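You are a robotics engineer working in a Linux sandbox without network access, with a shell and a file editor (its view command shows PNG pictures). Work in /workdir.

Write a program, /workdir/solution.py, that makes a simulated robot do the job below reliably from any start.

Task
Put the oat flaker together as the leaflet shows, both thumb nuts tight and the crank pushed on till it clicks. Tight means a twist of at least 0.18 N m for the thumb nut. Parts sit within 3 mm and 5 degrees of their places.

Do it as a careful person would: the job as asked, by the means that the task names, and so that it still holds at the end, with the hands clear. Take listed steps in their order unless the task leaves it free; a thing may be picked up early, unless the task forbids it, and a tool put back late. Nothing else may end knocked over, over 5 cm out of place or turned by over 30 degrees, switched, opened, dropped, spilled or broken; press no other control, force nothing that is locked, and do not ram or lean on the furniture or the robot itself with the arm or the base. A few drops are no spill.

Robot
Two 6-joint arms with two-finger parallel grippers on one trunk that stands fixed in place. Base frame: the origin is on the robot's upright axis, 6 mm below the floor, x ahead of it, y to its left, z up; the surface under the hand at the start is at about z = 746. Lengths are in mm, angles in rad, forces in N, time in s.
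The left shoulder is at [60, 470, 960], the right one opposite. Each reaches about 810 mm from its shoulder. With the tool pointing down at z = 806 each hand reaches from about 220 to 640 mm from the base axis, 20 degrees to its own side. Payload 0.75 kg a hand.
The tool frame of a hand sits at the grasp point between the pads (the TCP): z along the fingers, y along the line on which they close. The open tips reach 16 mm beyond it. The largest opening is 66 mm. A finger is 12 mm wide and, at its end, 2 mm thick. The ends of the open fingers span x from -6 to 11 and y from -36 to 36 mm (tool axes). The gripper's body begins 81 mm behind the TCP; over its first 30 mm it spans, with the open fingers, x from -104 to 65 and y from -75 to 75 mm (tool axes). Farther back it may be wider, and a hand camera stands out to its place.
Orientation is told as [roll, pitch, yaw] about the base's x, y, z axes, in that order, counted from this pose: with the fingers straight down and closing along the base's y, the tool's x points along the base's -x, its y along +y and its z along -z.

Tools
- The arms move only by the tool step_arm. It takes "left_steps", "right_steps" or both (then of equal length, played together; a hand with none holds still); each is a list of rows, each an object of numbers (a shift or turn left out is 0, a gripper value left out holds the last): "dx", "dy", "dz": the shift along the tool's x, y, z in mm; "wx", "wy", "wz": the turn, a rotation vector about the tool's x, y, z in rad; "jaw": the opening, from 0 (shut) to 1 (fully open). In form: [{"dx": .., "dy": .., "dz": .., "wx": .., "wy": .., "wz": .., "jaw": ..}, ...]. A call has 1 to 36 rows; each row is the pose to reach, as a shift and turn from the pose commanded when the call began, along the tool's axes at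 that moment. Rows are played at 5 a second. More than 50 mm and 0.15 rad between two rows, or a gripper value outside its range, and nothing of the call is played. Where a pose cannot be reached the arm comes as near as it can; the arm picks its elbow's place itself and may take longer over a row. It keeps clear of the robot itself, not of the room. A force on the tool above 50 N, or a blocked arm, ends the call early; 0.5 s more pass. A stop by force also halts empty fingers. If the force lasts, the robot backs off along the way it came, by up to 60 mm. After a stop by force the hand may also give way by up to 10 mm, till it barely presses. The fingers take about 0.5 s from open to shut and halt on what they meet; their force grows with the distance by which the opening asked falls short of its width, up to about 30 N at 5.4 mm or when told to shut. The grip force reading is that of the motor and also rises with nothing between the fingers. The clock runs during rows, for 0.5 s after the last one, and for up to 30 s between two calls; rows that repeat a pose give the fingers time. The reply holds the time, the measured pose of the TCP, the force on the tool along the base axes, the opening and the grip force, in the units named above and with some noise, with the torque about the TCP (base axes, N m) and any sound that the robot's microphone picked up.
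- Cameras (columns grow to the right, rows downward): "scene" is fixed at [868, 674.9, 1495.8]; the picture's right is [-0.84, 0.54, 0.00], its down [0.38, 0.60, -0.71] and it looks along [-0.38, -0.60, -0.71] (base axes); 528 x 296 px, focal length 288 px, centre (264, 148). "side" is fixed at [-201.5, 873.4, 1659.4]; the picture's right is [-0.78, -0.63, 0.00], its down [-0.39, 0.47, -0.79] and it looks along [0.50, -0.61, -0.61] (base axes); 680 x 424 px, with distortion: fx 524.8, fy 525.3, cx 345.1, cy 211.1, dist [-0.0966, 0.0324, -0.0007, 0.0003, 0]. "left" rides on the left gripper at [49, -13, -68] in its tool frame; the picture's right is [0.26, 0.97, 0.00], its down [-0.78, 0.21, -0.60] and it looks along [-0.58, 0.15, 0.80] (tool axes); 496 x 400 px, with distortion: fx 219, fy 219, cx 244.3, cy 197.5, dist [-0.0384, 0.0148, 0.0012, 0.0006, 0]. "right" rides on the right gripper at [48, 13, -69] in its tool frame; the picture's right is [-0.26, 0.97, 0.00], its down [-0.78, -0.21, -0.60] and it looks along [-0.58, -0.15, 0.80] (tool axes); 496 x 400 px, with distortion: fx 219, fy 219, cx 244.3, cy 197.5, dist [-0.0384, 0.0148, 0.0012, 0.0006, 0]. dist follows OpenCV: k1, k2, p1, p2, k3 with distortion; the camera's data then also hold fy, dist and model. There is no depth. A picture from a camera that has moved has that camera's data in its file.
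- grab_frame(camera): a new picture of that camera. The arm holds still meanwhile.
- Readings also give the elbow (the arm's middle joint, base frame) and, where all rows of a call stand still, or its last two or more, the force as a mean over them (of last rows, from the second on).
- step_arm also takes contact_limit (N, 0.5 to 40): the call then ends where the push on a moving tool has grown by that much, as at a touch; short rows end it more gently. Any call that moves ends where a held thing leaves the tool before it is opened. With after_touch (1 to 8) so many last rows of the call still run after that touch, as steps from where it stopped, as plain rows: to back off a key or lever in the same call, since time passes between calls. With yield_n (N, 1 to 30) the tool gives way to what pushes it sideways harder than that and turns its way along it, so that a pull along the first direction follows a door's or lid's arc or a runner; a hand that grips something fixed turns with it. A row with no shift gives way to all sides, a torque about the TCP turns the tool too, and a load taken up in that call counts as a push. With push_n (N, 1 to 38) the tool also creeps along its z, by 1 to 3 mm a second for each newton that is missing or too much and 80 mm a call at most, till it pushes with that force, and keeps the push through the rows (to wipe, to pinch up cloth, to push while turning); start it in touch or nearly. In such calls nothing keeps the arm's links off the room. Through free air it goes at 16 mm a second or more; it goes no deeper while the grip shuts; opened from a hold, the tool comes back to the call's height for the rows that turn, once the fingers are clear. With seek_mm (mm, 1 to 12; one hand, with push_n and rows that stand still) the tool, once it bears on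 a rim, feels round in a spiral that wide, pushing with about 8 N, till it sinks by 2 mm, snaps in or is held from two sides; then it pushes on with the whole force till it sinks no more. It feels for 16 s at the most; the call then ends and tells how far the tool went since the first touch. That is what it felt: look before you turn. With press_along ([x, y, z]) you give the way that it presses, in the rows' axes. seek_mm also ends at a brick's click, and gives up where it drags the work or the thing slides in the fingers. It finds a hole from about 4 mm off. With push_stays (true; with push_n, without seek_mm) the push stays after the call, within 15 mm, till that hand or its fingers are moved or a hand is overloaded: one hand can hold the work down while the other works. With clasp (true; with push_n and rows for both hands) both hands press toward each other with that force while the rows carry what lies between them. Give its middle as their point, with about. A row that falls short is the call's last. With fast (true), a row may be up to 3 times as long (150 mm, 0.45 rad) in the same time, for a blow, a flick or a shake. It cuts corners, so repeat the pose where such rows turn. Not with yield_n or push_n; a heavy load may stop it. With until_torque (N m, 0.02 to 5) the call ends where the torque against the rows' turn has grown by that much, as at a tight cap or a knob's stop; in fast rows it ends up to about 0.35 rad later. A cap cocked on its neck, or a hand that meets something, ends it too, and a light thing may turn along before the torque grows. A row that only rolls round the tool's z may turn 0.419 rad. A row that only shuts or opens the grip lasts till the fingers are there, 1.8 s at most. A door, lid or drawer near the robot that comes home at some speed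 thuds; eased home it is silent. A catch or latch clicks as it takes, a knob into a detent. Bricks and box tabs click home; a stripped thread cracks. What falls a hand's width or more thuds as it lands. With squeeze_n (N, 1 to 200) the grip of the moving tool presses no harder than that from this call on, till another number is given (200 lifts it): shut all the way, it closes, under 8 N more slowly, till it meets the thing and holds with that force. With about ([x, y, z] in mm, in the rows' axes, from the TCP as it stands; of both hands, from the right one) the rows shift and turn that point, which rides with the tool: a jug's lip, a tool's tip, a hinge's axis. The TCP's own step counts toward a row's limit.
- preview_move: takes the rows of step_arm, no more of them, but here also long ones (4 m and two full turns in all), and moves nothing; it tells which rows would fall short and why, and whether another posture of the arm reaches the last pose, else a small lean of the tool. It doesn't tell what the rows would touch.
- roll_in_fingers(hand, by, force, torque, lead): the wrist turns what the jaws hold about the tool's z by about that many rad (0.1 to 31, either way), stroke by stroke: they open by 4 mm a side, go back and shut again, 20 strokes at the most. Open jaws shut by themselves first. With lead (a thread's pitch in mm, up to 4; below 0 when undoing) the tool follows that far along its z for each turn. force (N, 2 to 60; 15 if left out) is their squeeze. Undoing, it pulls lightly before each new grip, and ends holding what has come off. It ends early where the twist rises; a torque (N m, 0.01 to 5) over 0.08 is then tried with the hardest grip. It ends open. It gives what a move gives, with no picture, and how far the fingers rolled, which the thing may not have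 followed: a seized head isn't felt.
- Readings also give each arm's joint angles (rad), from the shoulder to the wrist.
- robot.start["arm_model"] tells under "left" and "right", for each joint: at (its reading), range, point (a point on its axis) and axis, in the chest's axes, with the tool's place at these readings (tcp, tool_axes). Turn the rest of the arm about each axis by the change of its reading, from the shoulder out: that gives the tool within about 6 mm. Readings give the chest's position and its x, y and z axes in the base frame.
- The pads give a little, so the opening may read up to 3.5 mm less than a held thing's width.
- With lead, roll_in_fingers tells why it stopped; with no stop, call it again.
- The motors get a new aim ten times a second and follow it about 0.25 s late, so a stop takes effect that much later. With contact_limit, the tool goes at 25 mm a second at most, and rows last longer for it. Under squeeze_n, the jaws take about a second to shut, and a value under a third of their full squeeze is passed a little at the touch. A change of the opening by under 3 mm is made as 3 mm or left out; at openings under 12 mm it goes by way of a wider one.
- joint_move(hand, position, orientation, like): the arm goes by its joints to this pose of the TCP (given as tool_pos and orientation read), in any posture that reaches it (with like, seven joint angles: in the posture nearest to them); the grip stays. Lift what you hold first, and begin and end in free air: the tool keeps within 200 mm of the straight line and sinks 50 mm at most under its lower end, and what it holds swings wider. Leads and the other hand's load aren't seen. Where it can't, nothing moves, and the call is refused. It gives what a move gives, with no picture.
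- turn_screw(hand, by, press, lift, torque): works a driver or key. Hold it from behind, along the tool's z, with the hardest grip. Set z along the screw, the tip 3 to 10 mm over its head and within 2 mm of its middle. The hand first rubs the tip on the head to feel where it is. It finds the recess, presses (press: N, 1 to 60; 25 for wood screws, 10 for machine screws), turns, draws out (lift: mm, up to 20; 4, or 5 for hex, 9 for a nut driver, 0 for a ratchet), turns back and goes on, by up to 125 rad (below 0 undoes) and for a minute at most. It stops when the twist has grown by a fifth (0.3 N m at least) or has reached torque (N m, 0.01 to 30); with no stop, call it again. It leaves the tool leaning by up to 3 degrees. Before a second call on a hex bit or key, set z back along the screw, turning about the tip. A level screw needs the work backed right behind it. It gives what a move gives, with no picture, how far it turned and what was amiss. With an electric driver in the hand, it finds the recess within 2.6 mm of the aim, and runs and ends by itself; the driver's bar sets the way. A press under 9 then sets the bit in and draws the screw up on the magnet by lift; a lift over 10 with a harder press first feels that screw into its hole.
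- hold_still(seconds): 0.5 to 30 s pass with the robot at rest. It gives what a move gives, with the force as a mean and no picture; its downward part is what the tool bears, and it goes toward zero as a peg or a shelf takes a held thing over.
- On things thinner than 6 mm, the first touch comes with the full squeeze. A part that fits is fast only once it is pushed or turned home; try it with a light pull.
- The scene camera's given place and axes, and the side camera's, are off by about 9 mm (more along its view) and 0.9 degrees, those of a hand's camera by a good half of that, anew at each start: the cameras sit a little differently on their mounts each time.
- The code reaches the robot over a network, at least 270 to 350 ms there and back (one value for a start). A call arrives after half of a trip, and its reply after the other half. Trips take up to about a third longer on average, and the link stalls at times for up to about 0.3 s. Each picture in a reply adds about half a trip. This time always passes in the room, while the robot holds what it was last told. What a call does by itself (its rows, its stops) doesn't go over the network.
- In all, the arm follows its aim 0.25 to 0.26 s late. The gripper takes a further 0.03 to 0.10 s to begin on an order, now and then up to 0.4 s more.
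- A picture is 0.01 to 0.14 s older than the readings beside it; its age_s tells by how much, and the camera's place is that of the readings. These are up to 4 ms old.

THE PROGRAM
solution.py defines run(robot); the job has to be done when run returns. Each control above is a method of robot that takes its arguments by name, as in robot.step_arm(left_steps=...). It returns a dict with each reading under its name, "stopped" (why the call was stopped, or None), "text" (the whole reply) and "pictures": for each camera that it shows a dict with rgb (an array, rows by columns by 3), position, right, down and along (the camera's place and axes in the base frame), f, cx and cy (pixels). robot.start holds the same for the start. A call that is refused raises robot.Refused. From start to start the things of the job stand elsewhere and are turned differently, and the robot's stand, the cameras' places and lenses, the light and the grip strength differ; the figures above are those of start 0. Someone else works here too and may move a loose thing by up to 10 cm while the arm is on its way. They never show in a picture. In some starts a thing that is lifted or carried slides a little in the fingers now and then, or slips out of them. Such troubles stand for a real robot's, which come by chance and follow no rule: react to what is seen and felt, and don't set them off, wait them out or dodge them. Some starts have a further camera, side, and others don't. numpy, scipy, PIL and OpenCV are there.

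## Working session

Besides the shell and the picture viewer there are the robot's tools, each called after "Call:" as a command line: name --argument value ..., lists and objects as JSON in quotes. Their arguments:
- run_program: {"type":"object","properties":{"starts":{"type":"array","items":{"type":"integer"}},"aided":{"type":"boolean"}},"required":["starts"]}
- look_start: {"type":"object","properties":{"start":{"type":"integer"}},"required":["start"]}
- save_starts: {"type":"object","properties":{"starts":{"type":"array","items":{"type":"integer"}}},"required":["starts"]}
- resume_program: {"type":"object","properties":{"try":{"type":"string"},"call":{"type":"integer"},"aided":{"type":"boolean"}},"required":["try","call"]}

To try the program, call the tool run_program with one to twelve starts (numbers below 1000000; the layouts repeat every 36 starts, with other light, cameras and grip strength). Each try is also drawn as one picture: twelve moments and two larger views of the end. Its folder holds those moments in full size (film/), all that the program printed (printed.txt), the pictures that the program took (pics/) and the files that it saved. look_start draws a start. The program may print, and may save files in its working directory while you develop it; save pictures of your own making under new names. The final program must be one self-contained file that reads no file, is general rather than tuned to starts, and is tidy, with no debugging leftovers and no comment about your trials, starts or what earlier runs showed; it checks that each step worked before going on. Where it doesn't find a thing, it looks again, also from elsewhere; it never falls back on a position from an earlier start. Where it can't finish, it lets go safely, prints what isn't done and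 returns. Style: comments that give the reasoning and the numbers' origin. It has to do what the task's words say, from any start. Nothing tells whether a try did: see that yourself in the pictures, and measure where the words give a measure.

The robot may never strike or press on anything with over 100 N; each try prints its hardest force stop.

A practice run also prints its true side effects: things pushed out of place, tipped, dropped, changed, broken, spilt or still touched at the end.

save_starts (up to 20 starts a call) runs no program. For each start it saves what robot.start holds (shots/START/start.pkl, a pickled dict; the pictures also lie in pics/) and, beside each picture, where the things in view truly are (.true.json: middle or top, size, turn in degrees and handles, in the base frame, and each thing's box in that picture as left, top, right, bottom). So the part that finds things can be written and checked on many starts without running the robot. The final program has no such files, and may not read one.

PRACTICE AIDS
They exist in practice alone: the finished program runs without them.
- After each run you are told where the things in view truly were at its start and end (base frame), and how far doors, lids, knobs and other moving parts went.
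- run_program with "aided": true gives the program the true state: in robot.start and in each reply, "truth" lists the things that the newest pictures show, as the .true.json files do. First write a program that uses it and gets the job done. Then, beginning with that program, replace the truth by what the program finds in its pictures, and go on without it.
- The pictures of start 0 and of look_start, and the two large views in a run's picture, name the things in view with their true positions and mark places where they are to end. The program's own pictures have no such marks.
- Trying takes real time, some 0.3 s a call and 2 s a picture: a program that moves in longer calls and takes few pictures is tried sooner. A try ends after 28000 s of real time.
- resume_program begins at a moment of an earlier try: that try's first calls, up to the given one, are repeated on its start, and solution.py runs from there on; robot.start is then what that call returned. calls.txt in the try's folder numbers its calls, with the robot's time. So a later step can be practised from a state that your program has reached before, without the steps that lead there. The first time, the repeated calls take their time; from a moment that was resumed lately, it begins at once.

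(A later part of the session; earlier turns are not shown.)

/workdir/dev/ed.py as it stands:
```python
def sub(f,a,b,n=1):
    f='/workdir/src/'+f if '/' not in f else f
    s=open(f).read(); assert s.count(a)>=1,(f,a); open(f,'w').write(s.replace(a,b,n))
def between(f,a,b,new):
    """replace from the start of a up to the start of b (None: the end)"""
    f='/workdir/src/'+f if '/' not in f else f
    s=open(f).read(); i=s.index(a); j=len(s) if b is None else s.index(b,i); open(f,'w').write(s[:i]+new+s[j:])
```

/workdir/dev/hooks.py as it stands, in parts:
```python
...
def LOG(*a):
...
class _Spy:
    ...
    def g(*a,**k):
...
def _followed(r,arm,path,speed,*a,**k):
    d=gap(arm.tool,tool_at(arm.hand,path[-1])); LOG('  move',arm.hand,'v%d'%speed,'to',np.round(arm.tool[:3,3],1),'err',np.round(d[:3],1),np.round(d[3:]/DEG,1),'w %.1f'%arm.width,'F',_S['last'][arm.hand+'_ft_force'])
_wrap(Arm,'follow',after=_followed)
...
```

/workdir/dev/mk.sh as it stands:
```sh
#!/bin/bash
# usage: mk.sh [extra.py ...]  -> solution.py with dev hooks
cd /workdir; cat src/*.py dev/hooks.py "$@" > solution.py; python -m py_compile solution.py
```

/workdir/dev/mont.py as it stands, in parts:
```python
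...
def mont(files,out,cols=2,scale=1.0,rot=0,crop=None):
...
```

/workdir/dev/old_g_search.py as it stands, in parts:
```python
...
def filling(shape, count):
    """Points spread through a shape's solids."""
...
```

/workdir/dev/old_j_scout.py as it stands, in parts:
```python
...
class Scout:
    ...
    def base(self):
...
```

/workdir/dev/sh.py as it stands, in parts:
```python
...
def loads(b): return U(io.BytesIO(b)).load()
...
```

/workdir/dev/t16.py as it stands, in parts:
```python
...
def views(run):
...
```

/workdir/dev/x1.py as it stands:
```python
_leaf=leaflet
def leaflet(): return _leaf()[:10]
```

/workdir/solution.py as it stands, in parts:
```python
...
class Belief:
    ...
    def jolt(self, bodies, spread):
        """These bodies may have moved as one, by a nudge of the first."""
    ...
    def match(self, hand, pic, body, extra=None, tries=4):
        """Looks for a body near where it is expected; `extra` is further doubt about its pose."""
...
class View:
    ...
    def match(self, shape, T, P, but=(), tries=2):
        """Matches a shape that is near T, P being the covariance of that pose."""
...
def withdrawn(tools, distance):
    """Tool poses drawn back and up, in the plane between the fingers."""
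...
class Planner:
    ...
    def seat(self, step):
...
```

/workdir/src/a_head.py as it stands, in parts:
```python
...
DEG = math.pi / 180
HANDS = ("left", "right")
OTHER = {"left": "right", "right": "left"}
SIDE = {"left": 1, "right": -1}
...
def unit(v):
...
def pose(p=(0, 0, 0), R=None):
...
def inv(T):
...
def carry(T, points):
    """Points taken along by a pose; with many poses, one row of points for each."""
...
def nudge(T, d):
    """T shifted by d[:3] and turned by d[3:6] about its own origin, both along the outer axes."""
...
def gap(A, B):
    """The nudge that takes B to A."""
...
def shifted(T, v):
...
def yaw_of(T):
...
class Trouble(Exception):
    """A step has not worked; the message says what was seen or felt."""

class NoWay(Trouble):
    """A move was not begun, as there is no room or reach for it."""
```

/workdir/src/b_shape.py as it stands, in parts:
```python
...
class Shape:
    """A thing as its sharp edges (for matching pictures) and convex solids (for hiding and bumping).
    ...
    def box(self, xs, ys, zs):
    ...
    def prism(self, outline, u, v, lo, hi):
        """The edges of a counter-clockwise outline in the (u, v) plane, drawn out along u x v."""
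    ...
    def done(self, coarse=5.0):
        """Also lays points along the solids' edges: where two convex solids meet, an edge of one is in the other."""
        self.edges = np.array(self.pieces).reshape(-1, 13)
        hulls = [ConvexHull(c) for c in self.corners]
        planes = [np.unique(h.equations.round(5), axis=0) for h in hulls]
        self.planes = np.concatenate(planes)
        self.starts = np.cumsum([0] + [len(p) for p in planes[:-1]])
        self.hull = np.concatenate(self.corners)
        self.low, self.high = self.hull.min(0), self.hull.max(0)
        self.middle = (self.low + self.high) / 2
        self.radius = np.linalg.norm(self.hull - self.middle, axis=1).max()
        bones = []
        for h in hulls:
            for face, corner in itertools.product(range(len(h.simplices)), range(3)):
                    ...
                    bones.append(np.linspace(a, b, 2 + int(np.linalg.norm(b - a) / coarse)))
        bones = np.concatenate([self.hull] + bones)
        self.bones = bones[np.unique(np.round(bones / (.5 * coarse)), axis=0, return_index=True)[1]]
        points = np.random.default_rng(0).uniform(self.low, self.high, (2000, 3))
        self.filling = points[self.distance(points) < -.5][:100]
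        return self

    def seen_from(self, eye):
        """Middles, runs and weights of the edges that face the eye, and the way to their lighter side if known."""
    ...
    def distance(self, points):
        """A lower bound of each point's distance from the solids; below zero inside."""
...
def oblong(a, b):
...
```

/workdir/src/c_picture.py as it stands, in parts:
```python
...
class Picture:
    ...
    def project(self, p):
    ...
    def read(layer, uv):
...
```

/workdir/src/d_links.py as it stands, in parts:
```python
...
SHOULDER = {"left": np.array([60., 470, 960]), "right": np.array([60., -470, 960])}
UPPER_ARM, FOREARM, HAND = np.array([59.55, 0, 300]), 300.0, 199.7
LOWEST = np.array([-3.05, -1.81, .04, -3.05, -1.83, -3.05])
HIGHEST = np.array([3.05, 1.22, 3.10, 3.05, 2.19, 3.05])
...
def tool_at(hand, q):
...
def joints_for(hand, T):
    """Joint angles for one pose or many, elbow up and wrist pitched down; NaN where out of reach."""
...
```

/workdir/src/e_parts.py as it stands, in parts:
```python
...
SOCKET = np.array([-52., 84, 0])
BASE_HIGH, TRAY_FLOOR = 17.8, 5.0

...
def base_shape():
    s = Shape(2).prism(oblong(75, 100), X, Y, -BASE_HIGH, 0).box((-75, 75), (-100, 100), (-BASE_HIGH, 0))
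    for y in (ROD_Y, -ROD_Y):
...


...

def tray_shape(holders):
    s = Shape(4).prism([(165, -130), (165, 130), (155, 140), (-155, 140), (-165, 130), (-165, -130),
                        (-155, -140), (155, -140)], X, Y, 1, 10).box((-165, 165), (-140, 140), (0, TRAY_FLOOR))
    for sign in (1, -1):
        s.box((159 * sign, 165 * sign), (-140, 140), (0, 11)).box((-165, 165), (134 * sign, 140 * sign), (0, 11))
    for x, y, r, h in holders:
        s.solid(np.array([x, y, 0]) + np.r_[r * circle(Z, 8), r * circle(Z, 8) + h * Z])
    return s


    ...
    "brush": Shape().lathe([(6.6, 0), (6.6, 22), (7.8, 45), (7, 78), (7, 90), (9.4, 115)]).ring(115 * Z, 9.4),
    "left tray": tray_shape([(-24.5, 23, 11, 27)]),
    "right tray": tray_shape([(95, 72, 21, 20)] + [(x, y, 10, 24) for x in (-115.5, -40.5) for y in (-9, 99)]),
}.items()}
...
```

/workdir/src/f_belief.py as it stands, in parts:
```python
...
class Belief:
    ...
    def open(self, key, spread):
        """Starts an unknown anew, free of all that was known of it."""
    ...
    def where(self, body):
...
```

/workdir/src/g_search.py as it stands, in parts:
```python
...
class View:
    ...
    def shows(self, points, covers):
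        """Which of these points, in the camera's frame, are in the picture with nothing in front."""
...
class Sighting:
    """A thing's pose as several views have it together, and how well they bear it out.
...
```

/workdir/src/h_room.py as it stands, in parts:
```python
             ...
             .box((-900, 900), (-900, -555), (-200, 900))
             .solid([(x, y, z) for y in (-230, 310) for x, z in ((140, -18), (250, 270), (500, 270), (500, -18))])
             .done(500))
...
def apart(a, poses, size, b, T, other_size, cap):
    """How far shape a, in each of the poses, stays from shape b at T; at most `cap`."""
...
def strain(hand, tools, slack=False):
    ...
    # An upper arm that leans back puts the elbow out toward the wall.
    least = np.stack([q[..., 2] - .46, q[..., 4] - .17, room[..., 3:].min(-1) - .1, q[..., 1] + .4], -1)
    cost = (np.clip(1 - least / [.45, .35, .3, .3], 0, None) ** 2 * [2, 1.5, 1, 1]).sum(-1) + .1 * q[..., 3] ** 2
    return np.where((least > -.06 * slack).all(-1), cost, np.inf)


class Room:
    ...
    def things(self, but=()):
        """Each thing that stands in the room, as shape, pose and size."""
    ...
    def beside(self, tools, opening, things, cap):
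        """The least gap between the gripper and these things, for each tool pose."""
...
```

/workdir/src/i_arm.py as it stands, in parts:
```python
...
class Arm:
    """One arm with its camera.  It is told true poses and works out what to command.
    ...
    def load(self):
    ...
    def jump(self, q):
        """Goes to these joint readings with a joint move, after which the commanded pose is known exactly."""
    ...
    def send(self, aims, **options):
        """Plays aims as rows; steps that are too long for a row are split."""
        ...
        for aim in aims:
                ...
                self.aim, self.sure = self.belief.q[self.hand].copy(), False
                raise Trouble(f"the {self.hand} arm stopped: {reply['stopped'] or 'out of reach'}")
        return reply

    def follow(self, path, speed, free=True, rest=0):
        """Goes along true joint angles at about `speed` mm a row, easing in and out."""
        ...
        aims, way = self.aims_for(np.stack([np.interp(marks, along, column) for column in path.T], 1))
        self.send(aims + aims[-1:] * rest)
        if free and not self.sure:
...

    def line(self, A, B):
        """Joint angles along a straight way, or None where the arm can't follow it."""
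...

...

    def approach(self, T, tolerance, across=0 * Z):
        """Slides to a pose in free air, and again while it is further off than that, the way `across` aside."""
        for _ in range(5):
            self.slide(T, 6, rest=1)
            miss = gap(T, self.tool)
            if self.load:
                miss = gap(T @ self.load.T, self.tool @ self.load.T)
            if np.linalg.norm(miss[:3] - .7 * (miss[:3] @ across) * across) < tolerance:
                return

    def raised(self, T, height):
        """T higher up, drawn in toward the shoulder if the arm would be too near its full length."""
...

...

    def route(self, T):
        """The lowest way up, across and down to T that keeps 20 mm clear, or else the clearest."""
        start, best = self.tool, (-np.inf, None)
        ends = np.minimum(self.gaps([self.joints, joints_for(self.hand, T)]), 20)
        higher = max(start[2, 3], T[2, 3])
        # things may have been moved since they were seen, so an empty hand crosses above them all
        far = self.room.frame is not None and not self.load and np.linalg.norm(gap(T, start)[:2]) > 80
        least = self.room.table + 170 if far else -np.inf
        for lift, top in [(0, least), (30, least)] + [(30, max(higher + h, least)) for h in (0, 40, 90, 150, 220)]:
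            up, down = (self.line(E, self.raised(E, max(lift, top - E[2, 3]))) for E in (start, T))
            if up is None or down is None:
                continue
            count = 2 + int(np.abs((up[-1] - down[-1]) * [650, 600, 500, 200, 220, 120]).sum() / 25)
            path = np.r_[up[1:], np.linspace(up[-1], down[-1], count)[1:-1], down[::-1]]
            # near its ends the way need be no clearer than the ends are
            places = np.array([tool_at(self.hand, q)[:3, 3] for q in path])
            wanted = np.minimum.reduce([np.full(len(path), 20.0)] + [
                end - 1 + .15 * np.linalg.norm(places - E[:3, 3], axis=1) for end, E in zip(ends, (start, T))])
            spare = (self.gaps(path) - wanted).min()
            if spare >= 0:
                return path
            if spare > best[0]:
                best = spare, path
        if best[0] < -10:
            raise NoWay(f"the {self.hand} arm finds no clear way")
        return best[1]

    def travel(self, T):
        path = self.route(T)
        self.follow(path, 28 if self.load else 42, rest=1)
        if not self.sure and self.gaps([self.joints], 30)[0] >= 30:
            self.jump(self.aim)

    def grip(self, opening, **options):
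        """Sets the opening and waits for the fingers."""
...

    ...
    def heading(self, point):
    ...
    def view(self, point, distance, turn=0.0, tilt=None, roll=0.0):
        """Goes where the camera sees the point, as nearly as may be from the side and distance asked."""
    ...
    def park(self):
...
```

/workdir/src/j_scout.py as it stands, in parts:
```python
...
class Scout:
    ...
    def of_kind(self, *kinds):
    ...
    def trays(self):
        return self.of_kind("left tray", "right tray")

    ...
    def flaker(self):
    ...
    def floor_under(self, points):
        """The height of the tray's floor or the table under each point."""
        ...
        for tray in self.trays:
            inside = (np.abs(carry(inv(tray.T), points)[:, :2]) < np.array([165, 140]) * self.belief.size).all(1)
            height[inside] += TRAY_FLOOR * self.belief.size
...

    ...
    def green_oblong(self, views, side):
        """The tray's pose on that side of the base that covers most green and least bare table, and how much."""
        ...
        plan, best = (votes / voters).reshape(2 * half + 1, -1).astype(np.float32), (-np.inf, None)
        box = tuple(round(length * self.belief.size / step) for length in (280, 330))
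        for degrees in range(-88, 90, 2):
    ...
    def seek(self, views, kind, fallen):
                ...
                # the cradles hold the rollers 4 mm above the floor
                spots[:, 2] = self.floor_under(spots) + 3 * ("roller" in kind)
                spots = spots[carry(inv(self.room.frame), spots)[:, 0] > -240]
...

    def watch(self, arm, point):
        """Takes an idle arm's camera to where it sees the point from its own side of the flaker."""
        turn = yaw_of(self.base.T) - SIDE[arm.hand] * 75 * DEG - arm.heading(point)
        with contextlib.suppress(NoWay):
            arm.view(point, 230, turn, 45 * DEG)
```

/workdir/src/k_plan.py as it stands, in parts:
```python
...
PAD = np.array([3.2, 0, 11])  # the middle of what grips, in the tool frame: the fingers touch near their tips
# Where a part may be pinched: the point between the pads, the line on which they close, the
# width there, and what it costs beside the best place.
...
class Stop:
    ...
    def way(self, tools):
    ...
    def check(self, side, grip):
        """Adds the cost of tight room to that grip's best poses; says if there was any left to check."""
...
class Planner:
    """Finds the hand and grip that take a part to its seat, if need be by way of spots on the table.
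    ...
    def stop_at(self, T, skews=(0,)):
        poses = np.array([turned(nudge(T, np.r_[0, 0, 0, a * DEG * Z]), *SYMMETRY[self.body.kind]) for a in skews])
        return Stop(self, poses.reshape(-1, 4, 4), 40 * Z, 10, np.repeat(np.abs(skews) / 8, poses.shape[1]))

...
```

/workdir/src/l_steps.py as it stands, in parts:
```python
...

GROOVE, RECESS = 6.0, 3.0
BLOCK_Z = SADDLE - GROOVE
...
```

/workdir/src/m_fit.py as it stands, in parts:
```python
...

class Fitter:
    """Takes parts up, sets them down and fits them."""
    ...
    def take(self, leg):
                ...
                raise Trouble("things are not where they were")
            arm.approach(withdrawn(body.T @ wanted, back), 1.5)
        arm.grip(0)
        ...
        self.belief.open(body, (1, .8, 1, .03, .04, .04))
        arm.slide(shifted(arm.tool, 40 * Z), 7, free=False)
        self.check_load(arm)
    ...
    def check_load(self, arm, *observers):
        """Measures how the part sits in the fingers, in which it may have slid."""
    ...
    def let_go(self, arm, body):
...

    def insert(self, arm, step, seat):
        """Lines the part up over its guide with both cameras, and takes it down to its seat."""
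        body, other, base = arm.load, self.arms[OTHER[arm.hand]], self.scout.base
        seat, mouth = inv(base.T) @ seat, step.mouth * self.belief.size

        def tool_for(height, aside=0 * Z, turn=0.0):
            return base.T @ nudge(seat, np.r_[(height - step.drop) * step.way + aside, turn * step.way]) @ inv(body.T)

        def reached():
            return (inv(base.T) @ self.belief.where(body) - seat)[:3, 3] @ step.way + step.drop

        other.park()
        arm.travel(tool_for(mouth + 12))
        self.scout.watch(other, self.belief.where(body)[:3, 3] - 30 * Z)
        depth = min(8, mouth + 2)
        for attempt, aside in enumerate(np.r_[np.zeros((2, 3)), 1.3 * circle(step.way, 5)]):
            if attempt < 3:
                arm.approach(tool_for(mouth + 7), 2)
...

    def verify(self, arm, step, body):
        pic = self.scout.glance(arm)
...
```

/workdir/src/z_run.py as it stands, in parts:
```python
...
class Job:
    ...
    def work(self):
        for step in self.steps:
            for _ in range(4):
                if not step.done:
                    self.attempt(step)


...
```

View /workdir/dev/m.png

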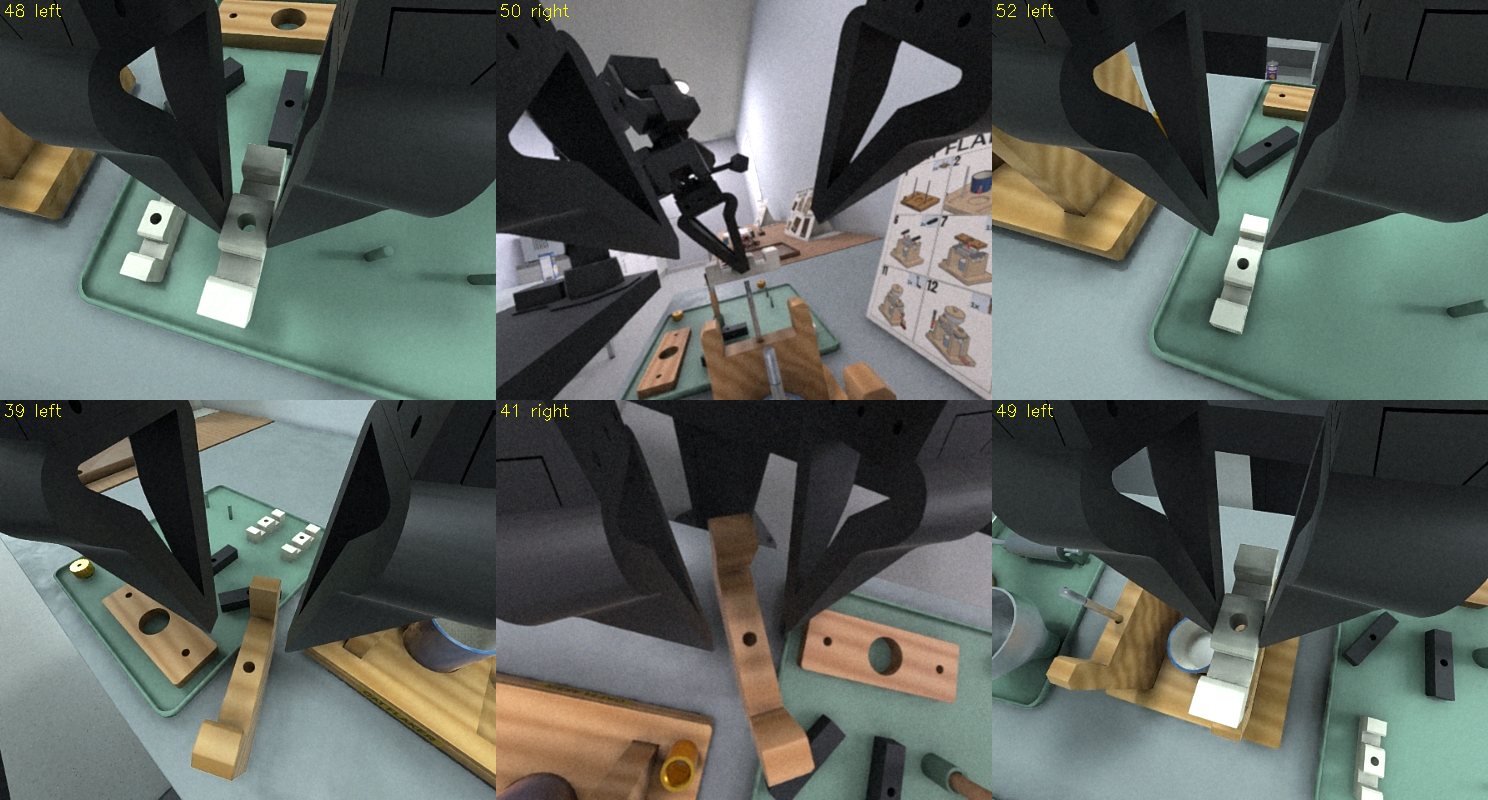

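```bash
cd /workdir/dev && python - <<'EOF'
from ed import *
sub('e_parts.py','BASE_HIGH, TRAY_FLOOR = 17.8, 5.0','BASE_HIGH, TRAY_FLOOR = 24.0, 5.0')
sub('e_parts.py','prism(oblong(75, 100), X, Y, -BASE_HIGH, 0)','prism(oblong(75, 100), X, Y, -17.8, 0)')
sub('l_steps.py','GROOVE, RECESS = 6.0, 3.0','GROOVE, RECESS = 5.5, 5.0')
EOF
cat > t19.py <<'EOF'
from t16 import *
for run in sys.argv[1:]:
    job,V=views(run); sc=job.scout; B=job.belief; prep=loads(open('/workdir/dev/prep_%s.pkl'%run,'rb').read()); out=[]
    for h in HANDS:
        c,T=sc.green_oblong(V[h],SIDE[h]); s=Sighting(h+' tray',T,(6,6,5,.004,.004,.03),V[h]); 
        out.append('%.2f dz %.1f'%(s.merit,(inv(sc.base.T)@s.T)[2,3]+24*B.size))
        for b in sorted(prep.belief.bodies,key=lambda b:(b.kind,b.T[1,3])):
            if b.kind in {'left':('side','brush'),'right':('long roller','short roller')}[h]: out.append('%s%s'%(b.kind[:2],np.round((inv(s.T)@b.T)[:3,3]/B.size).astype(int)))
    print(run[4:],'k %.3f'%B.size,' '.join(out))
EOF
rm prep_*; (python t17.py 011_start{1,2,3,4,5} > /tmp/a.txt && python t19.py 011_start{1,2,3,4,5} >/tmp/c.txt & python t17.py 011_start{7,8,9,10,14} > /tmp/b.txt && python t19.py 011_start{7,8,9,10,14} > /tmp/d.txt; wait; cat /tmp/[abcd].txt | cut -c1-220)
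```

```text
011_start1 t 25 trays 2 MISSING ['nut'] WRONG []
   weak true clamp 0.72 block 0.85 nut 0.77 long  0.83 short 0.76 crank 0.78 | rejected true nut 0.60/1.1/1.00
   false 
011_start2 t 23 trays 2 MISSING [] WRONG []
   weak true nut 0.81 | rejected true 
   false short 0.59/3.0/0.75 short 0.57/2.9/0.69
011_start3 t 9 trays 2 MISSING [] WRONG []
   weak true nut 0.76 short 0.83 | rejected true 
   false crank 0.59/4.1/0.61
011_start4 t 12 trays 2 MISSING [] WRONG []
   weak true nut 0.79 hoppe 0.84 long  0.78 crank 0.80 | rejected true 
   false crank 0.58/3.7/0.61
011_start5 t 11 trays 2 MISSING [] WRONG []
   weak true  | rejected true 
   false crank 0.58/4.0/0.60
011_start7 t 21 trays 2 MISSING [] WRONG []
   weak true crank 0.84 | rejected true 
   false cup 0.61/3.4/0.07
011_start8 t 21 trays 2 MISSING [] WRONG []
   weak true block 0.82 crank 0.85 | rejected true 
   false 
011_start9 t 14 trays 2 MISSING [] WRONG []
   weak true side 0.84 block 0.80 block 0.77 nut 0.76 | rejected true 
   false crank 0.61/4.6/0.64
011_start10 t 10 trays 2 MISSING [] WRONG []
   weak true clamp 0.81 clamp 0.80 block 0.76 nut 0.80 short 0.77 | rejected true 
   false crank 0.56/4.1/0.61
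011_start14 t 13 trays 2 MISSING [] WRONG []
   weak true long  0.75 crank 0.84 | rejected true 
   false crank 0.57/4.9/0.65
start1 k 0.969 0.85 dz -2.7 br[-27  22   7] si[95 41  6] si[95 41  6] 0.92 dz -2.2 lo[-46  46  28] sh[-120   46   28]
start2 k 0.949 0.93 dz -6.0 br[-27  21  12] si[94 41  8] si[ 96 102   8] 0.92 dz -2.9 lo[-46  46  31] sh[-122   45   27]
start3 k 0.940 0.97 dz -3.4 br[-27  20   8] si[94 39  7] si[ 95 100   6] 0.86 dz -3.2 lo[-47  46  30] sh[-121   45   35]
start4 k 0.986 0.99 dz -4.0 br[-28  21   9] si[94 40  7] si[94 40  7] 0.92 dz -5.9 lo[-47  44  31] sh[-121   45   29]
start5 k 0.977 0.93 dz -4.0 br[-28  22   8] si[95 41  7] si[ 94 101   6] 0.92 dz -2.7 lo[-47  45  30] sh[-121   46   29]
start7 k 0.979 1.00 dz -3.4 br[-27  23   8] si[95 42  6] si[ 94 102   6] 0.88 dz -3.7 lo[-47  45  30] sh[-122   44   30]
start8 k 0.946 0.94 dz -3.4 br[-28  24   9] si[94 41  7] si[ 95 101   6] 0.93 dz -4.1 lo[-46  45  30] sh[-123   45   31]
start9 k 0.965 0.90 dz -4.0 br[-27  22   8] si[94 40  8] si[ 95 101   6] 0.96 dz -2.8 lo[-47  45  30] sh[-121   46   30]
start10 k 0.926 0.81 dz -3.6 br[-28  23   8] si[94 41  7] si[ 94 101   7] 0.86 dz -1.2 lo[-46  44  30] sh[-121   44   30]
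start14 k 0.920 0.97 dz -3.8 br[-27  22   8] si[96 40  6] si[ 95 101   5] 0.89 dz -1.8 lo[-46  45  28] sh[-121   45   32]
```

```bash
cd /workdir/dev && python - <<'EOF'
from ed import *
between('e_parts.py','def tray_shape','    for x, y, r, h in holders','''def tray_shape(holders):
    a, b = TRAY
    s = Shape(4).prism([(a, 10 - b), (a, b - 10), (a - 10, b), (10 - a, b), (-a, b - 10), (-a, 10 - b),
                        (10 - a, -b), (a - 10, -b)], X, Y, 1, 10).box((-a, a), (-b, b), (0, TRAY_FLOOR))
    for sign in (1, -1):
        s.box(((a - 6) * sign, a * sign), (-b, b), (0, 11)).box((-a, a), ((b - 6) * sign, b * sign), (0, 11))
''')
sub('e_parts.py','BASE_HIGH, TRAY_FLOOR = 24.0, 5.0','BASE_HIGH, TRAY, TRAY_FLOOR = 24.0, np.array([163, 138]), 5.0')
sub('e_parts.py','[(-24.5, 23, 11, 27)]','[(-27, 22, 11, 27), (93.5, 40.5, 3, 36), (93.5, 100, 3, 36)]')
sub('e_parts.py','(-115.5, -40.5)','(-120, -46)')
sub('j_scout.py','np.array([165, 140]) * self.belief.size','TRAY * self.belief.size')
sub('j_scout.py','for length in (280, 330))','for length in 2 * TRAY[::-1])')
sub('j_scout.py','+ 3 * ("roller" in kind)','+ 4 * ("roller" in kind)')
between('b_shape.py','        bones = np.concatenate([self.hull] + bones)','        return self','''        points = np.random.default_rng(0).uniform(self.low, self.high, (2000, 3))
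        self.filling = points[self.distance(points) < -.5][:100]
        bones = np.concatenate([self.hull, self.filling[:20]] + bones)
        self.bones = bones[np.unique(np.round(bones / (.5 * coarse)), axis=0, return_index=True)[1]]
''')
sub('k_plan.py','40 * Z, 10','LIFT * Z, 10')
sub('k_plan.py','# Where a part may be pinched','LIFT = 45  # clears the pegs and holders on the trays\n# Where a part may be pinched')
sub('m_fit.py','shifted(arm.tool, 40 * Z)','shifted(arm.tool, LIFT * Z)')
EOF
rm prep_*; (python t17.py 011_start{1,2,3,4,5} > /tmp/a.txt  & python t17.py 011_start{7,8,9,10,14} > /tmp/b.txt ; wait; cat /tmp/[ab].txt | grep MISS); cd ..; dev/mk.sh dev/x1.py; cd dev;  (python dry.py 011_start{1,2,3,4,5} > /tmp/a.txt 2>&1 & python dry.py 011_start{7,8,9,10,14} > /tmp/b.txt 2>&1; wait; tail -n 12 /tmp/a.txt /tmp/b.txt | cut -c1-150)
```

```text
011_start1 t 43 trays 2 MISSING ['block', 'nut'] WRONG []
011_start2 t 17 trays 2 MISSING [] WRONG []
011_start3 t 10 trays 2 MISSING [] WRONG []
011_start4 t 13 trays 2 MISSING [] WRONG []
011_start5 t 11 trays 2 MISSING [] WRONG []
011_start7 t 24 trays 2 MISSING [] WRONG []
011_start8 t 24 trays 2 MISSING [] WRONG []
011_start9 t 20 trays 2 MISSING ['block'] WRONG []
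011_start10 t 12 trays 2 MISSING [] WRONG []
011_start14 t 14 trays 2 MISSING [] WRONG []
==> /tmp/a.txt <==
011_start1 ok calls 165 sim 490 cpu 10 not done [] /tmp/dry1863
011_start2 ok calls 215 sim 636 cpu 15 not done [] /tmp/dry1863
011_start3 NoWay('no grip takes a block to its place') calls 99 sim 309 cpu 7 not done ['right block', 'short roller', 'long roller', 'left clamp', 'r
011_start4 NoWay("the left arm can't go straight there") calls 13 sim 37 cpu 1 not done ['cup', 'left side', 'right side', 'left block', 'right block'
011_start5 NoWay('the left arm finds no clear way') calls 175 sim 529 cpu 11 not done ['plate'] /tmp/dry1863

==> /tmp/b.txt <==
011_start7 ok calls 191 sim 570 cpu 12 not done [] /tmp/dry1864
011_start8 NoWay('no grip takes a block to its place') calls 75 sim 234 cpu 7 not done ['right block', 'short roller', 'long roller', 'left clamp', 'r
011_start9 NoWay('the left arm finds no clear way') calls 5 sim 14 cpu 2 not done ['cup', 'left side', 'right side', 'left block', 'short roller', 'lo
011_start10 ok calls 190 sim 576 cpu 13 not done [] /tmp/dry1864
011_start14 NoWay("the right arm can't go straight there") calls 148 sim 453 cpu 14 not done ['right clamp', 'plate'] /tmp/dry1864
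```

```bash
cd /workdir/dev && cat >> hooks.py <<'EOF'
def _nearest(arm,q):
    R=arm.room; B=arm.belief; T=tool_at(arm.hand,q)[None]; o=max(arm.width,arm.opening); out=[]
    for b,th in zip([b.kind for b in B.bodies if not b.hand]+['furniture','deck'],R.things()):
        out.append((R.beside(T,o,[th],30)[0],'hand-'+b))
        if arm.load: out.append((apart(arm.load.shape,T@arm.load.T,B.size,*th,30)[0],'load-'+b))
    return '%.1f %s (all %.1f) at %s'%(*min(out),arm.gaps([q])[0],np.round(T[0,:3,3]))
_route=Arm.route
def _route2(arm,T):
    seen=[]; g=arm.gaps
    def gaps(path,cap=20): r=g(path,cap); seen.append((path,r)); return r
    arm.gaps=gaps
    try: return _route(arm,T)
    except NoWay:
        del arm.gaps
        for path,r in seen: LOG('   NOROUTE',len(path),_nearest(arm,path[int(np.argmin(r))]) if np.isfinite(path).all() else 'nan')
        LOG('   NOROUTE q',arm.joints,joints_for(arm.hand,T)); raise
    finally: arm.__dict__.pop('gaps',None)
Arm.route=_route2
_slide=Arm.slide
def _slide2(arm,T,*a,**k):
    try: return _slide(arm,T,*a,**k)
    except NoWay: LOG('   NOLINE',arm.joints,joints_for(arm.hand,T),gap(T,arm.tool)); raise
Arm.slide=_slide2
EOF
cd ..; dev/mk.sh dev/x1.py; cd dev; for s in 4 5 9 14; do d=$(python dry.py 011_start$s | awk '{print $NF}'); grep "TAKE" $d/log.txt | tail -1;  tail -n 9 $d/log.txt | grep "NO"; done
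```

```text
   0    0.0 TAKE cup left cost 2.9 tilt 52 w 54.2 spot None
  13   37.5    NOLINE [-0.9   1.19  0.7  -0.58  0.41  0.71] [-0.9   1.19  0.7  -0.58  0.41  0.71] [ 0.01 -0.12 -0.83 -0.   -0.   -0.  ]
 169  511.7 TAKE plate left cost 1.6 tilt 45 w 52.5 spot None
 175  529.1    NOROUTE 2 13.3 load-base (all 13.3) at [486. -34. 940.]
 175  529.1    NOROUTE 54 -16.9 load-furniture (all -16.9) at [385. 118. 805.]
 175  529.1    NOROUTE 60 -14.4 load-long roller (all -14.4) at [446.   6. 902.]
 175  529.1    NOROUTE 72 -14.9 load-long roller (all -14.9) at [432.  25. 916.]
 175  529.1    NOROUTE 76 -9.7 load-long roller (all -9.7) at [433.  26. 935.]
 175  529.1    NOROUTE 85 5.9 load-base (all 5.9) at [436.  36. 982.]
 175  529.1    NOROUTE q [-0.93  0.78  1.42  0.47  1.59 -2.61] [-0.7   0.86  0.82 -0.7   1.04  1.14]
   0    0.0 TAKE cup left cost 1.1 tilt 38 w 53.1 spot None
   5   14.1    NOROUTE 2 9.3 hand-base (all 9.3) at [488. -14. 830.]
   5   14.1    NOROUTE 115 -17.9 hand-base (all -17.9) at [505.  72. 809.]
   5   14.1    NOROUTE 120 -9.5 load-base (all -9.5) at [504.  36. 849.]
   5   14.1    NOROUTE 120 -9.5 load-base (all -9.5) at [504.  36. 849.]
   5   14.1    NOROUTE 125 -7.7 load-base (all -7.7) at [505.  34. 874.]
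   5   14.1    NOROUTE 137 -0.6 load-base (all -0.6) at [512.  38. 929.]
   5   14.1    NOROUTE 144 7.2 hand-base (all 7.2) at [485.  -8. 889.]
   5   14.1    NOROUTE 152 5.8 hand-base (all 5.8) at [483.  -4. 886.]
   5   14.1    NOROUTE q [ 0.06  0.18  2.32 -1.15  0.65 -1.08] [-1.01  1.06  0.74  0.65  1.11  1.81]
 146  447.2 TAKE clamp right cost 3.1 tilt 29 w 16.6 spot None
 148  453.0    NOLINE [ 1.26  1.16  0.67 -0.53  1.23  1.48] [ 1.25  1.21  0.64 -0.53  1.21  1.48] [  5.61  -0.45 -21.21   0.    -0.     0.  ]
```

```bash
cd /workdir/dev && python - <<'EOF'
from ed import *
between('h_room.py','    least = np.stack','    return np.where((least','''    least = np.stack([q[..., 2] - .46, q[..., 4] - .17, room[..., 3:].min(-1) - .1, q[..., 1] + .4,
                      2 * room[..., 1] - .13], -1)
    cost = (np.clip(1 - least / [.45, .35, .3, .3, .3], 0, None) ** 2 * [2, 1.5, 1, 1, 1]).sum(-1) + .1 * q[..., 3] ** 2
''')
between('i_arm.py','    def line(self','    def approach','''    def path_through(self, poses):
        """Joint angles for poses that lie close together, or None where the arm can't follow them."""
        path = joints_for(self.hand, poses)
        fine = (path > LOWEST + [0, 0, .33, .02, 0, .02]).all() and (path < HIGHEST - .02).all()
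        return path if fine and np.abs(np.diff(path, axis=0)).max() < .5 else None

    def slide(self, T, speed=12, free=True, rest=0):
        """Goes straight to a true pose."""
        d = gap(T, self.tool)
        count = 2 + int(np.linalg.norm(d[:3]) / 12 + np.linalg.norm(d[3:]) / .08)
        path = self.path_through([nudge(self.tool, d * t) for t in np.linspace(0, 1, count)])
        if path is None:
            raise NoWay(f"the {self.hand} arm can't go straight there")
        self.follow(path[1:], speed, free, rest)

''')
between('i_arm.py','    def raised(self','    def gaps','''    def ascent(self, T, height):
        """The way up from T, drawn in toward the shoulder where the arm would be too near its full length."""
        poses, wrist = [], T[:3, 3] - HAND * T[:3, 2] - SHOULDER[self.hand]
        for h in np.linspace(0, height, 2 + int(height / 12)):
            level_reach = math.sqrt(max(max(600 ** 2, wrist @ wrist) - (wrist[2] + h) ** 2, 1))
            poses.append(shifted(T, h * Z - unit(wrist * [1, 1, 0]) * max(0, np.hypot(*wrist[:2]) - level_reach)))
        return self.path_through(poses)

''')
between('i_arm.py','    def route(self','    def grip','''    def route(self, T):
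        """The lowest way up, across and down to T that keeps 20 mm clear, or else the clearest; and its gaps."""
        start, ways = self.tool, []
        ends = self.gaps([self.joints, joints_for(self.hand, T)])
        higher = max(start[2, 3], T[2, 3])
        # things may have been moved since they were seen, so an empty hand crosses above them all
        far = self.room.frame is not None and not self.load and np.linalg.norm(gap(T, start)[:2]) > 80
        least = self.room.table + 175 if far else -np.inf
        for lift, top in [(0, least), (30, least)] + [(30, max(higher + h, least)) for h in (0, 40, 90, 150, 220)]:
            up, down = (self.ascent(E, max(lift, top - E[2, 3])) for E in (start, T))
            if up is None or down is None:
                continue
            count = 2 + int(np.abs((up[-1] - down[-1]) * [650, 600, 500, 200, 220, 120]).sum() / 25)
            path = np.r_[up[1:], np.linspace(up[-1], down[-1], count)[1:-1], down[::-1]]
            # near its ends the way need be no clearer than the ends are
            places, gaps = np.array([tool_at(self.hand, q)[:3, 3] for q in path]), self.gaps(path)
            away = np.linalg.norm(places[:, None] - [start[:3, 3], T[:3, 3]], axis=2)
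            spare = (gaps - np.minimum((ends - 1 + .15 * away).min(1), 20)).min()
            if spare >= 0:
                return path, gaps
            if (gaps > np.minimum((np.minimum(ends, 3) - 1.5 + .02 * away).min(1), 6)).all():
                ways.append((spare, path, gaps))
        if not ways:
            raise NoWay(f"the {self.hand} arm finds no clear way")
        return max(ways, key=lambda way: way[0])[1:]

    def travel(self, T):
        """The arm trails its aim and so cuts corners; it goes the slower the less room there is."""
        path, gaps = self.route(T)
        self.follow(path, np.interp(gaps, (3, 20), (6, 28 if self.load else 42)), rest=1)
        if not self.sure and self.gaps([self.joints], 30)[0] >= 30:
            self.jump(self.aim)

''')
sub('j_scout.py','''    def watch(self, arm, point):
        """Takes an idle arm's camera to where it sees the point from its own side of the flaker."""
        turn = yaw_of(self.base.T) - SIDE[arm.hand] * 75 * DEG - arm.heading(point)
        with contextlib.suppress(NoWay):
            arm.view(point, 230, turn, 45 * DEG)
''','''    def watch(self, arm, point):
        """Takes an idle arm's camera to where it sees the point and the base, from its own side of the flaker."""
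        turn = yaw_of(self.base.T) - SIDE[arm.hand] * 65 * DEG - arm.heading(point)
        with contextlib.suppress(NoWay):
            arm.view(point - .3 * (point - self.base.T[:3, 3]), 240, turn, 30 * DEG)
''')
EOF
cat > t20.py <<'EOF'
from t11 import *
for run in sys.argv[2:]:
    job=loads(open('/workdir/dev/prep_%s.pkl'%run,'rb').read()); sc=job.scout; B=job.belief; job.room.unseen=0
    for b in sc.of_kind(sys.argv[1]):
        p=Planner(sc,b); st=p.stop_at(b.T,(0,8,-8,16,-16,24,-24)); c0=st.costs.min()
        g=np.unravel_index(st.costs.argmin(),st.costs.shape); tools=st.way(st.tools[g[1],g[2]][None])[:,0]
        near=sorted((job.room.beside(tools,28,[th],30).min().round(1),k) for k,th in zip([x.kind for x in B.bodies if x is not b]+['furn','deck'],job.room.things([b])))[:3]
        for s in (0,1):
            for i in range(len(p.grips)):
                while st.check(s,i): pass
        print(run,b.T[:3,3].round(),'floor',sc.floor_under(b.T[None,:3,3]).round(),'tilt %.1f'%(math.acos(b.T[2,2])/DEG),'reach %.1f'%c0,'checked %.1f'%st.costs.min(),near)
EOF
python t20.py block 011_start3 011_start8 011_start9
```

```text
011_start3 [428. 190. 733.] floor [734.] tilt 1.9 reach 0.0 checked 0.5 [(np.float64(-13.8), 'brush'), (np.float64(3.4), 'left tray'), (np.float64(7.8), 'furn')]
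011_start3 [657. 169. 729.] floor [730.] tilt 0.6 reach 4.3 checked inf [(np.float64(-28.3), 'side'), (np.float64(-26.1), 'side'), (np.float64(-24.8), 'furn')]
011_start8 [577. 203. 748.] floor [749.] tilt 1.3 reach 0.0 checked inf [(np.float64(-1.0), 'left tray'), (np.float64(5.9), 'furn'), (np.float64(27.1), 'clamp')]
011_start8 [514. 495. 744.] floor [744.] tilt 1.8 reach 0.0 checked 1.7 [(np.float64(-6.7), 'side'), (np.float64(3.9), 'furn'), (np.float64(22.0), 'left tray')]
011_start9 [440. 126. 744.] floor [746.] tilt 3.1 reach 0.0 checked 0.2 [(np.float64(2.2), 'furn'), (np.float64(5.1), 'left tray'), (np.float64(14.6), 'base')]
```

```bash
cd /workdir/dev && cat > t21.py <<'EOF'
# rectified views of the leaflet's plane, to see where it stands
from t16 import *
ims=[]
for run in sys.argv[1:]:
    job,V=views(run); sc=job.scout; B=job.belief
    gx,gy=np.mgrid[330:-60:-1.5,450:-450:-1.5]; P=carry(sc.base.T,np.c_[gx.ravel(),gy.ravel(),np.full(gx.size,-24*B.size)])
    acc=np.zeros((gx.size,3)); w=np.zeros(gx.size)+1e-6
    for v in V['left']+V['right']:
        q=carry(v.back,P); ok=v.shows(q,v.robot); uv=np.rint(v.pic.project(q)).astype(int)[ok]; k=1/np.linalg.norm(q[ok],axis=1)**6*1e15
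        acc[ok]+=v.pic.rgb[uv[:,1],uv[:,0]]*k[:,None]; w[ok]+=k
    im=np.clip(acc/w[:,None]*1.3,0,255).reshape(*gx.shape,3).astype(np.uint8).copy()
    for x in range(0,301,100): cv2.line(im,(0,int((330-x)/1.5)),(600,int((330-x)/1.5)),(255,0,0),1)
    for y in range(-400,401,100): cv2.line(im,(int((450-y)/1.5),0),(int((450-y)/1.5),300),(255,0,0),1)
    cv2.putText(im,run+' k %.2f'%B.size,(3,16),0,.55,(255,255,0),1); ims.append(im)
mont(ims,'/workdir/dev/m.png',2)
EOF
python t21.py 011_start{1,2,3,4,5,8,10,14}
```

```text
(no output)
```

View /workdir/dev/m.png

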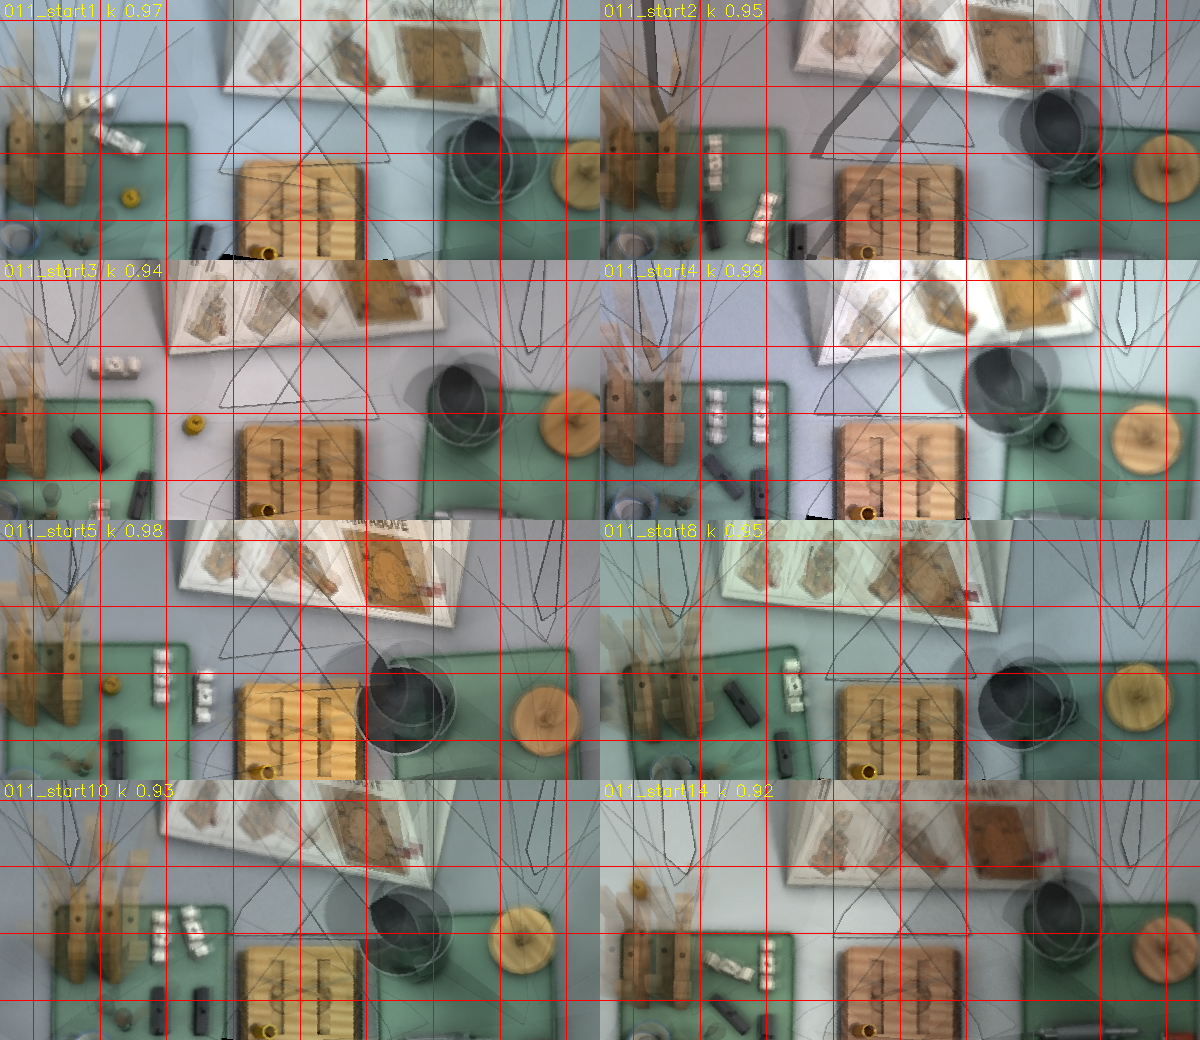

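```bash
cd /workdir/dev
python - <<'EOF'
from ed import *
sub('h_room.py','for y in (-230, 310) for x, z in ((140, -18), (250, 270), (500, 270), (500, -18))','for y in (-305, 280) for x, z in ((158, -24), (265, 270), (500, 270), (500, -24))')
sub('l_steps.py','GROOVE, RECESS = 5.5, 5.0','GROOVE, RECESS = 5.0, 5.0')
sub('a_head.py','class NoWay','''class Stopped(Trouble):
    """The robot has ended a move early."""


class NoWay''')
sub('i_arm.py','raise Trouble(f"the {self.hand} arm stopped','raise Stopped(f"the {self.hand} arm stopped')
sub('i_arm.py','def follow(self, path, speed, free=True, rest=0):','def follow(self, path, speed, free=True, rest=0, **options):')
sub('i_arm.py','self.send(aims + aims[-1:] * rest)','self.send(aims + aims[-1:] * rest, **options)')
sub('i_arm.py','def slide(self, T, speed=12, free=True, rest=0):','def slide(self, T, speed=12, free=True, rest=0, **options):')
sub('i_arm.py','self.follow(path[1:], speed, free, rest)','self.follow(path[1:], speed, free, rest, **options)')
sub('i_arm.py','for _ in range(5):\n            self.slide(T, 6','for _ in range(3):\n            self.slide(T, 6')
sub('m_fit.py','arm.approach(withdrawn(body.T @ wanted, back), 1.5)','arm.approach(withdrawn(body.T @ wanted, back), 2 + back / 10)')
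between('m_fit.py','    def insert(self','    def verify','''    def insert(self, arm, step, seat):
        """Lines the part up over its guide with both cameras, and takes it down to its seat."""
        guide, other = Guide(self, arm, step, seat), self.arms[OTHER[arm.hand]]
        other.park()
        arm.travel(guide.tool(guide.mouth + 12))
        self.scout.watch(other, self.belief.where(arm.load)[:3, 3])
        guide.enter(guide.mouth, other)
        other.park()
        if step.kind == "side":
            guide.push(GROOVE + 6)
            guide.enter(GROOVE)
        if guide.mouth > 8 and step.kind != "side":
            guide.push(step.drop - 2 * (not step.drop))
        LOG('SEAT', step.name, 'height %.1f' % guide.reached)
        self.let_go(arm, arm.load)

''')
sub('m_fit.py','class Fitter:','''class Guide:
    """The straight way of a held part into its seat.  Heights count from the seat, along that way."""

    # where to try next, when a part bears on a rim: shifts across the way, and a turn about it
    TRIES = [(0, 0, 0), (0, 0, 0), (0, .9, .012), (0, -.9, -.012), (0, 0, 0), (1.2, 0, .02), (-1.2, 0, -.02),
             (0, 1.5, -.01), (0, -1.5, .01), (1.5, 1.5, 0), (-1.5, -1.5, 0), (1.5, -1.5, .03), (-1.5, 1.5, -.03)]

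    def __init__(self, fitter, arm, step, seat):
        self.fitter, self.scout, self.arm, self.step, self.body = fitter, fitter.scout, arm, step, arm.load
        self.seat = shifted(inv(self.scout.base.T) @ seat, -step.drop * step.way)
        self.mouth = step.mouth * arm.belief.size

    def tool(self, height, u=0.0, v=0.0, turn=0.0):
        way = self.step.way
        offset = np.r_[height * way + u * X + v * np.cross(way, X), turn * way]
        return self.scout.base.T @ nudge(self.seat, offset) @ inv(self.body.T)

    @property
    def reached(self):
        return (inv(self.scout.base.T) @ self.arm.belief.where(self.body) - self.seat)[:3, 3] @ self.step.way

    def push(self, height, *offset):
        self.arm.belief.jolt(self.scout.flaker, (1, 1, .1, .001, .001, .01))
        speed = 2 if self.reached - height < 15 else 4
        self.arm.slide(self.tool(height, *offset), speed, free=False, rest=1, contact_limit=22)

    def enter(self, rim, *observers):
        """Gets the part past a rim.  The arm is soft, so a part that bears on the rim just stays behind its aim."""
        depth = min(10, rim - self.step.drop + 2)
        for attempt, offset in enumerate(self.TRIES):
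            if not any(offset):
                self.arm.approach(self.tool(rim + 6), 3)
                self.fitter.check_load(self.arm, *observers)
            self.arm.approach(self.tool(rim + 3, *offset), 1, across=self.step.way)
            self.push(rim - depth, *offset)
            LOG('ENTRY', self.step.name, attempt, 'depth %.1f of %.1f' % (rim - self.reached, depth))
            if self.reached < rim - .45 * depth:
                return
        raise Trouble(f"the {self.step.name} doesn't find its way in")


class Fitter:''')
sub('z_run.py','''            for _ in range(4):
                if not step.done:
                    self.attempt(step)
''','''            for _ in range(5):
                if not step.done:
                    try:
                        self.attempt(step)
                    except Trouble as trouble:
                        LOG('TROUBLE', trouble)
                        if self.scout.lost_at is None:
                            raise
''')
EOF
cd ..; dev/mk.sh dev/x1.py; cd dev;  (python dry.py 011_start{1,2,4,5} > /tmp/a.txt 2>&1 & python dry.py 011_start{7,9,10,14} > /tmp/b.txt 2>&1; wait; tail -n 12 /tmp/a.txt /tmp/b.txt | cut -c1-150); grep "ENTRY\|SEAT\|VERIFY" ../runs/012_start8/log.txt
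```

```text
==> /tmp/a.txt <==
  File "/workdir/solution.py", line 1910, in take
    arm.travel(withdrawn(leg.tool, 55))
    ~~~~~~~~~~^^^^^^^^^^^^^^^^^^^^^^^^^
  File "/workdir/solution.py", line 1342, in travel
    self.follow(path, np.interp(gaps, (3, 20), (6, 28 if self.load else 42)), rest=1)
    ~~~~~~~~~~~^^^^^^^^^^^^^^^^^^^^^^^^^^^^^^^^^^^^^^^^^^^^^^^^^^^^^^^^^^^^^^^^^^^^^^
  File "/workdir/solution.py", line 2075, in g
    r=f(*a,**k)
  File "/workdir/solution.py", line 1262, in follow
    np.linalg.norm(steps[:, 3:], axis=1) / min(.13, speed / 150),
                                           ~~~^^^^^^^^^^^^^^^^^^
ValueError: The truth value of an array with more than one element is ambiguous. Use a.any() or a.all()

==> /tmp/b.txt <==
  File "/workdir/solution.py", line 1910, in take
    arm.travel(withdrawn(leg.tool, 55))
    ~~~~~~~~~~^^^^^^^^^^^^^^^^^^^^^^^^^
  File "/workdir/solution.py", line 1342, in travel
    self.follow(path, np.interp(gaps, (3, 20), (6, 28 if self.load else 42)), rest=1)
    ~~~~~~~~~~~^^^^^^^^^^^^^^^^^^^^^^^^^^^^^^^^^^^^^^^^^^^^^^^^^^^^^^^^^^^^^^^^^^^^^^
  File "/workdir/solution.py", line 2075, in g
    r=f(*a,**k)
  File "/workdir/solution.py", line 1262, in follow
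    np.linalg.norm(steps[:, 3:], axis=1) / min(.13, speed / 150),
                                           ~~~^^^^^^^^^^^^^^^^^^
ValueError: The truth value of an array with more than one element is ambiguous. Use a.any() or a.all()
  67  162.1 ENTRY cup 0 depth 1.8
  69  169.5 SEAT cup height -2.1
  69  169.5 SEAT cup height -2.1
  69  169.5 SEAT cup height -2.1
  70  170.8 SEAT cup height -2.1
  73  175.7 VERIFY cup True [-1.12  0.53 -2.26] [-0.22  0.15  0.36]
  94  215.7 ENTRY left side 0 depth 7.1
  97  229.1 SEAT left side height -0.9
  97  229.1 SEAT left side height -0.9
  97  229.1 SEAT left side height -0.9
  98  230.6 SEAT left side height -2.1
 101  235.5 VERIFY left side True [ 0.27  0.   -1.51] [ 0.25 -0.14 -0.21]
```

```bash
cd /workdir/dev && python - <<'EOF'
from ed import *
sub('i_arm.py','min(.13, speed / 150)','np.minimum(.13, speed / 150)')
sub('/workdir/dev/hooks.py',"'v%d'%speed","'v%d'%np.max(speed)")
EOF
cd ..; dev/mk.sh dev/x1.py; cd dev;  (python dry.py 011_start{1,2,4,5} > /tmp/a.txt 2>&1 & python dry.py 011_start{7,9,10,14} > /tmp/b.txt 2>&1; wait; tail -qn 4 /tmp/a.txt /tmp/b.txt | cut -c1-150)
```

```text
011_start1 ok calls 160 sim 497 cpu 9 not done [] /tmp/dry1995
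011_start2 ok calls 208 sim 625 cpu 14 not done [] /tmp/dry1995
011_start4 ok calls 233 sim 727 cpu 15 not done [] /tmp/dry1995
011_start5 ok calls 176 sim 549 cpu 10 not done [] /tmp/dry1995
011_start7 ok calls 185 sim 573 cpu 12 not done [] /tmp/dry1996
011_start9 ok calls 163 sim 508 cpu 10 not done [] /tmp/dry1996
011_start10 ok calls 185 sim 576 cpu 13 not done [] /tmp/dry1996
011_start14 ok calls 173 sim 535 cpu 15 not done [] /tmp/dry1996
```

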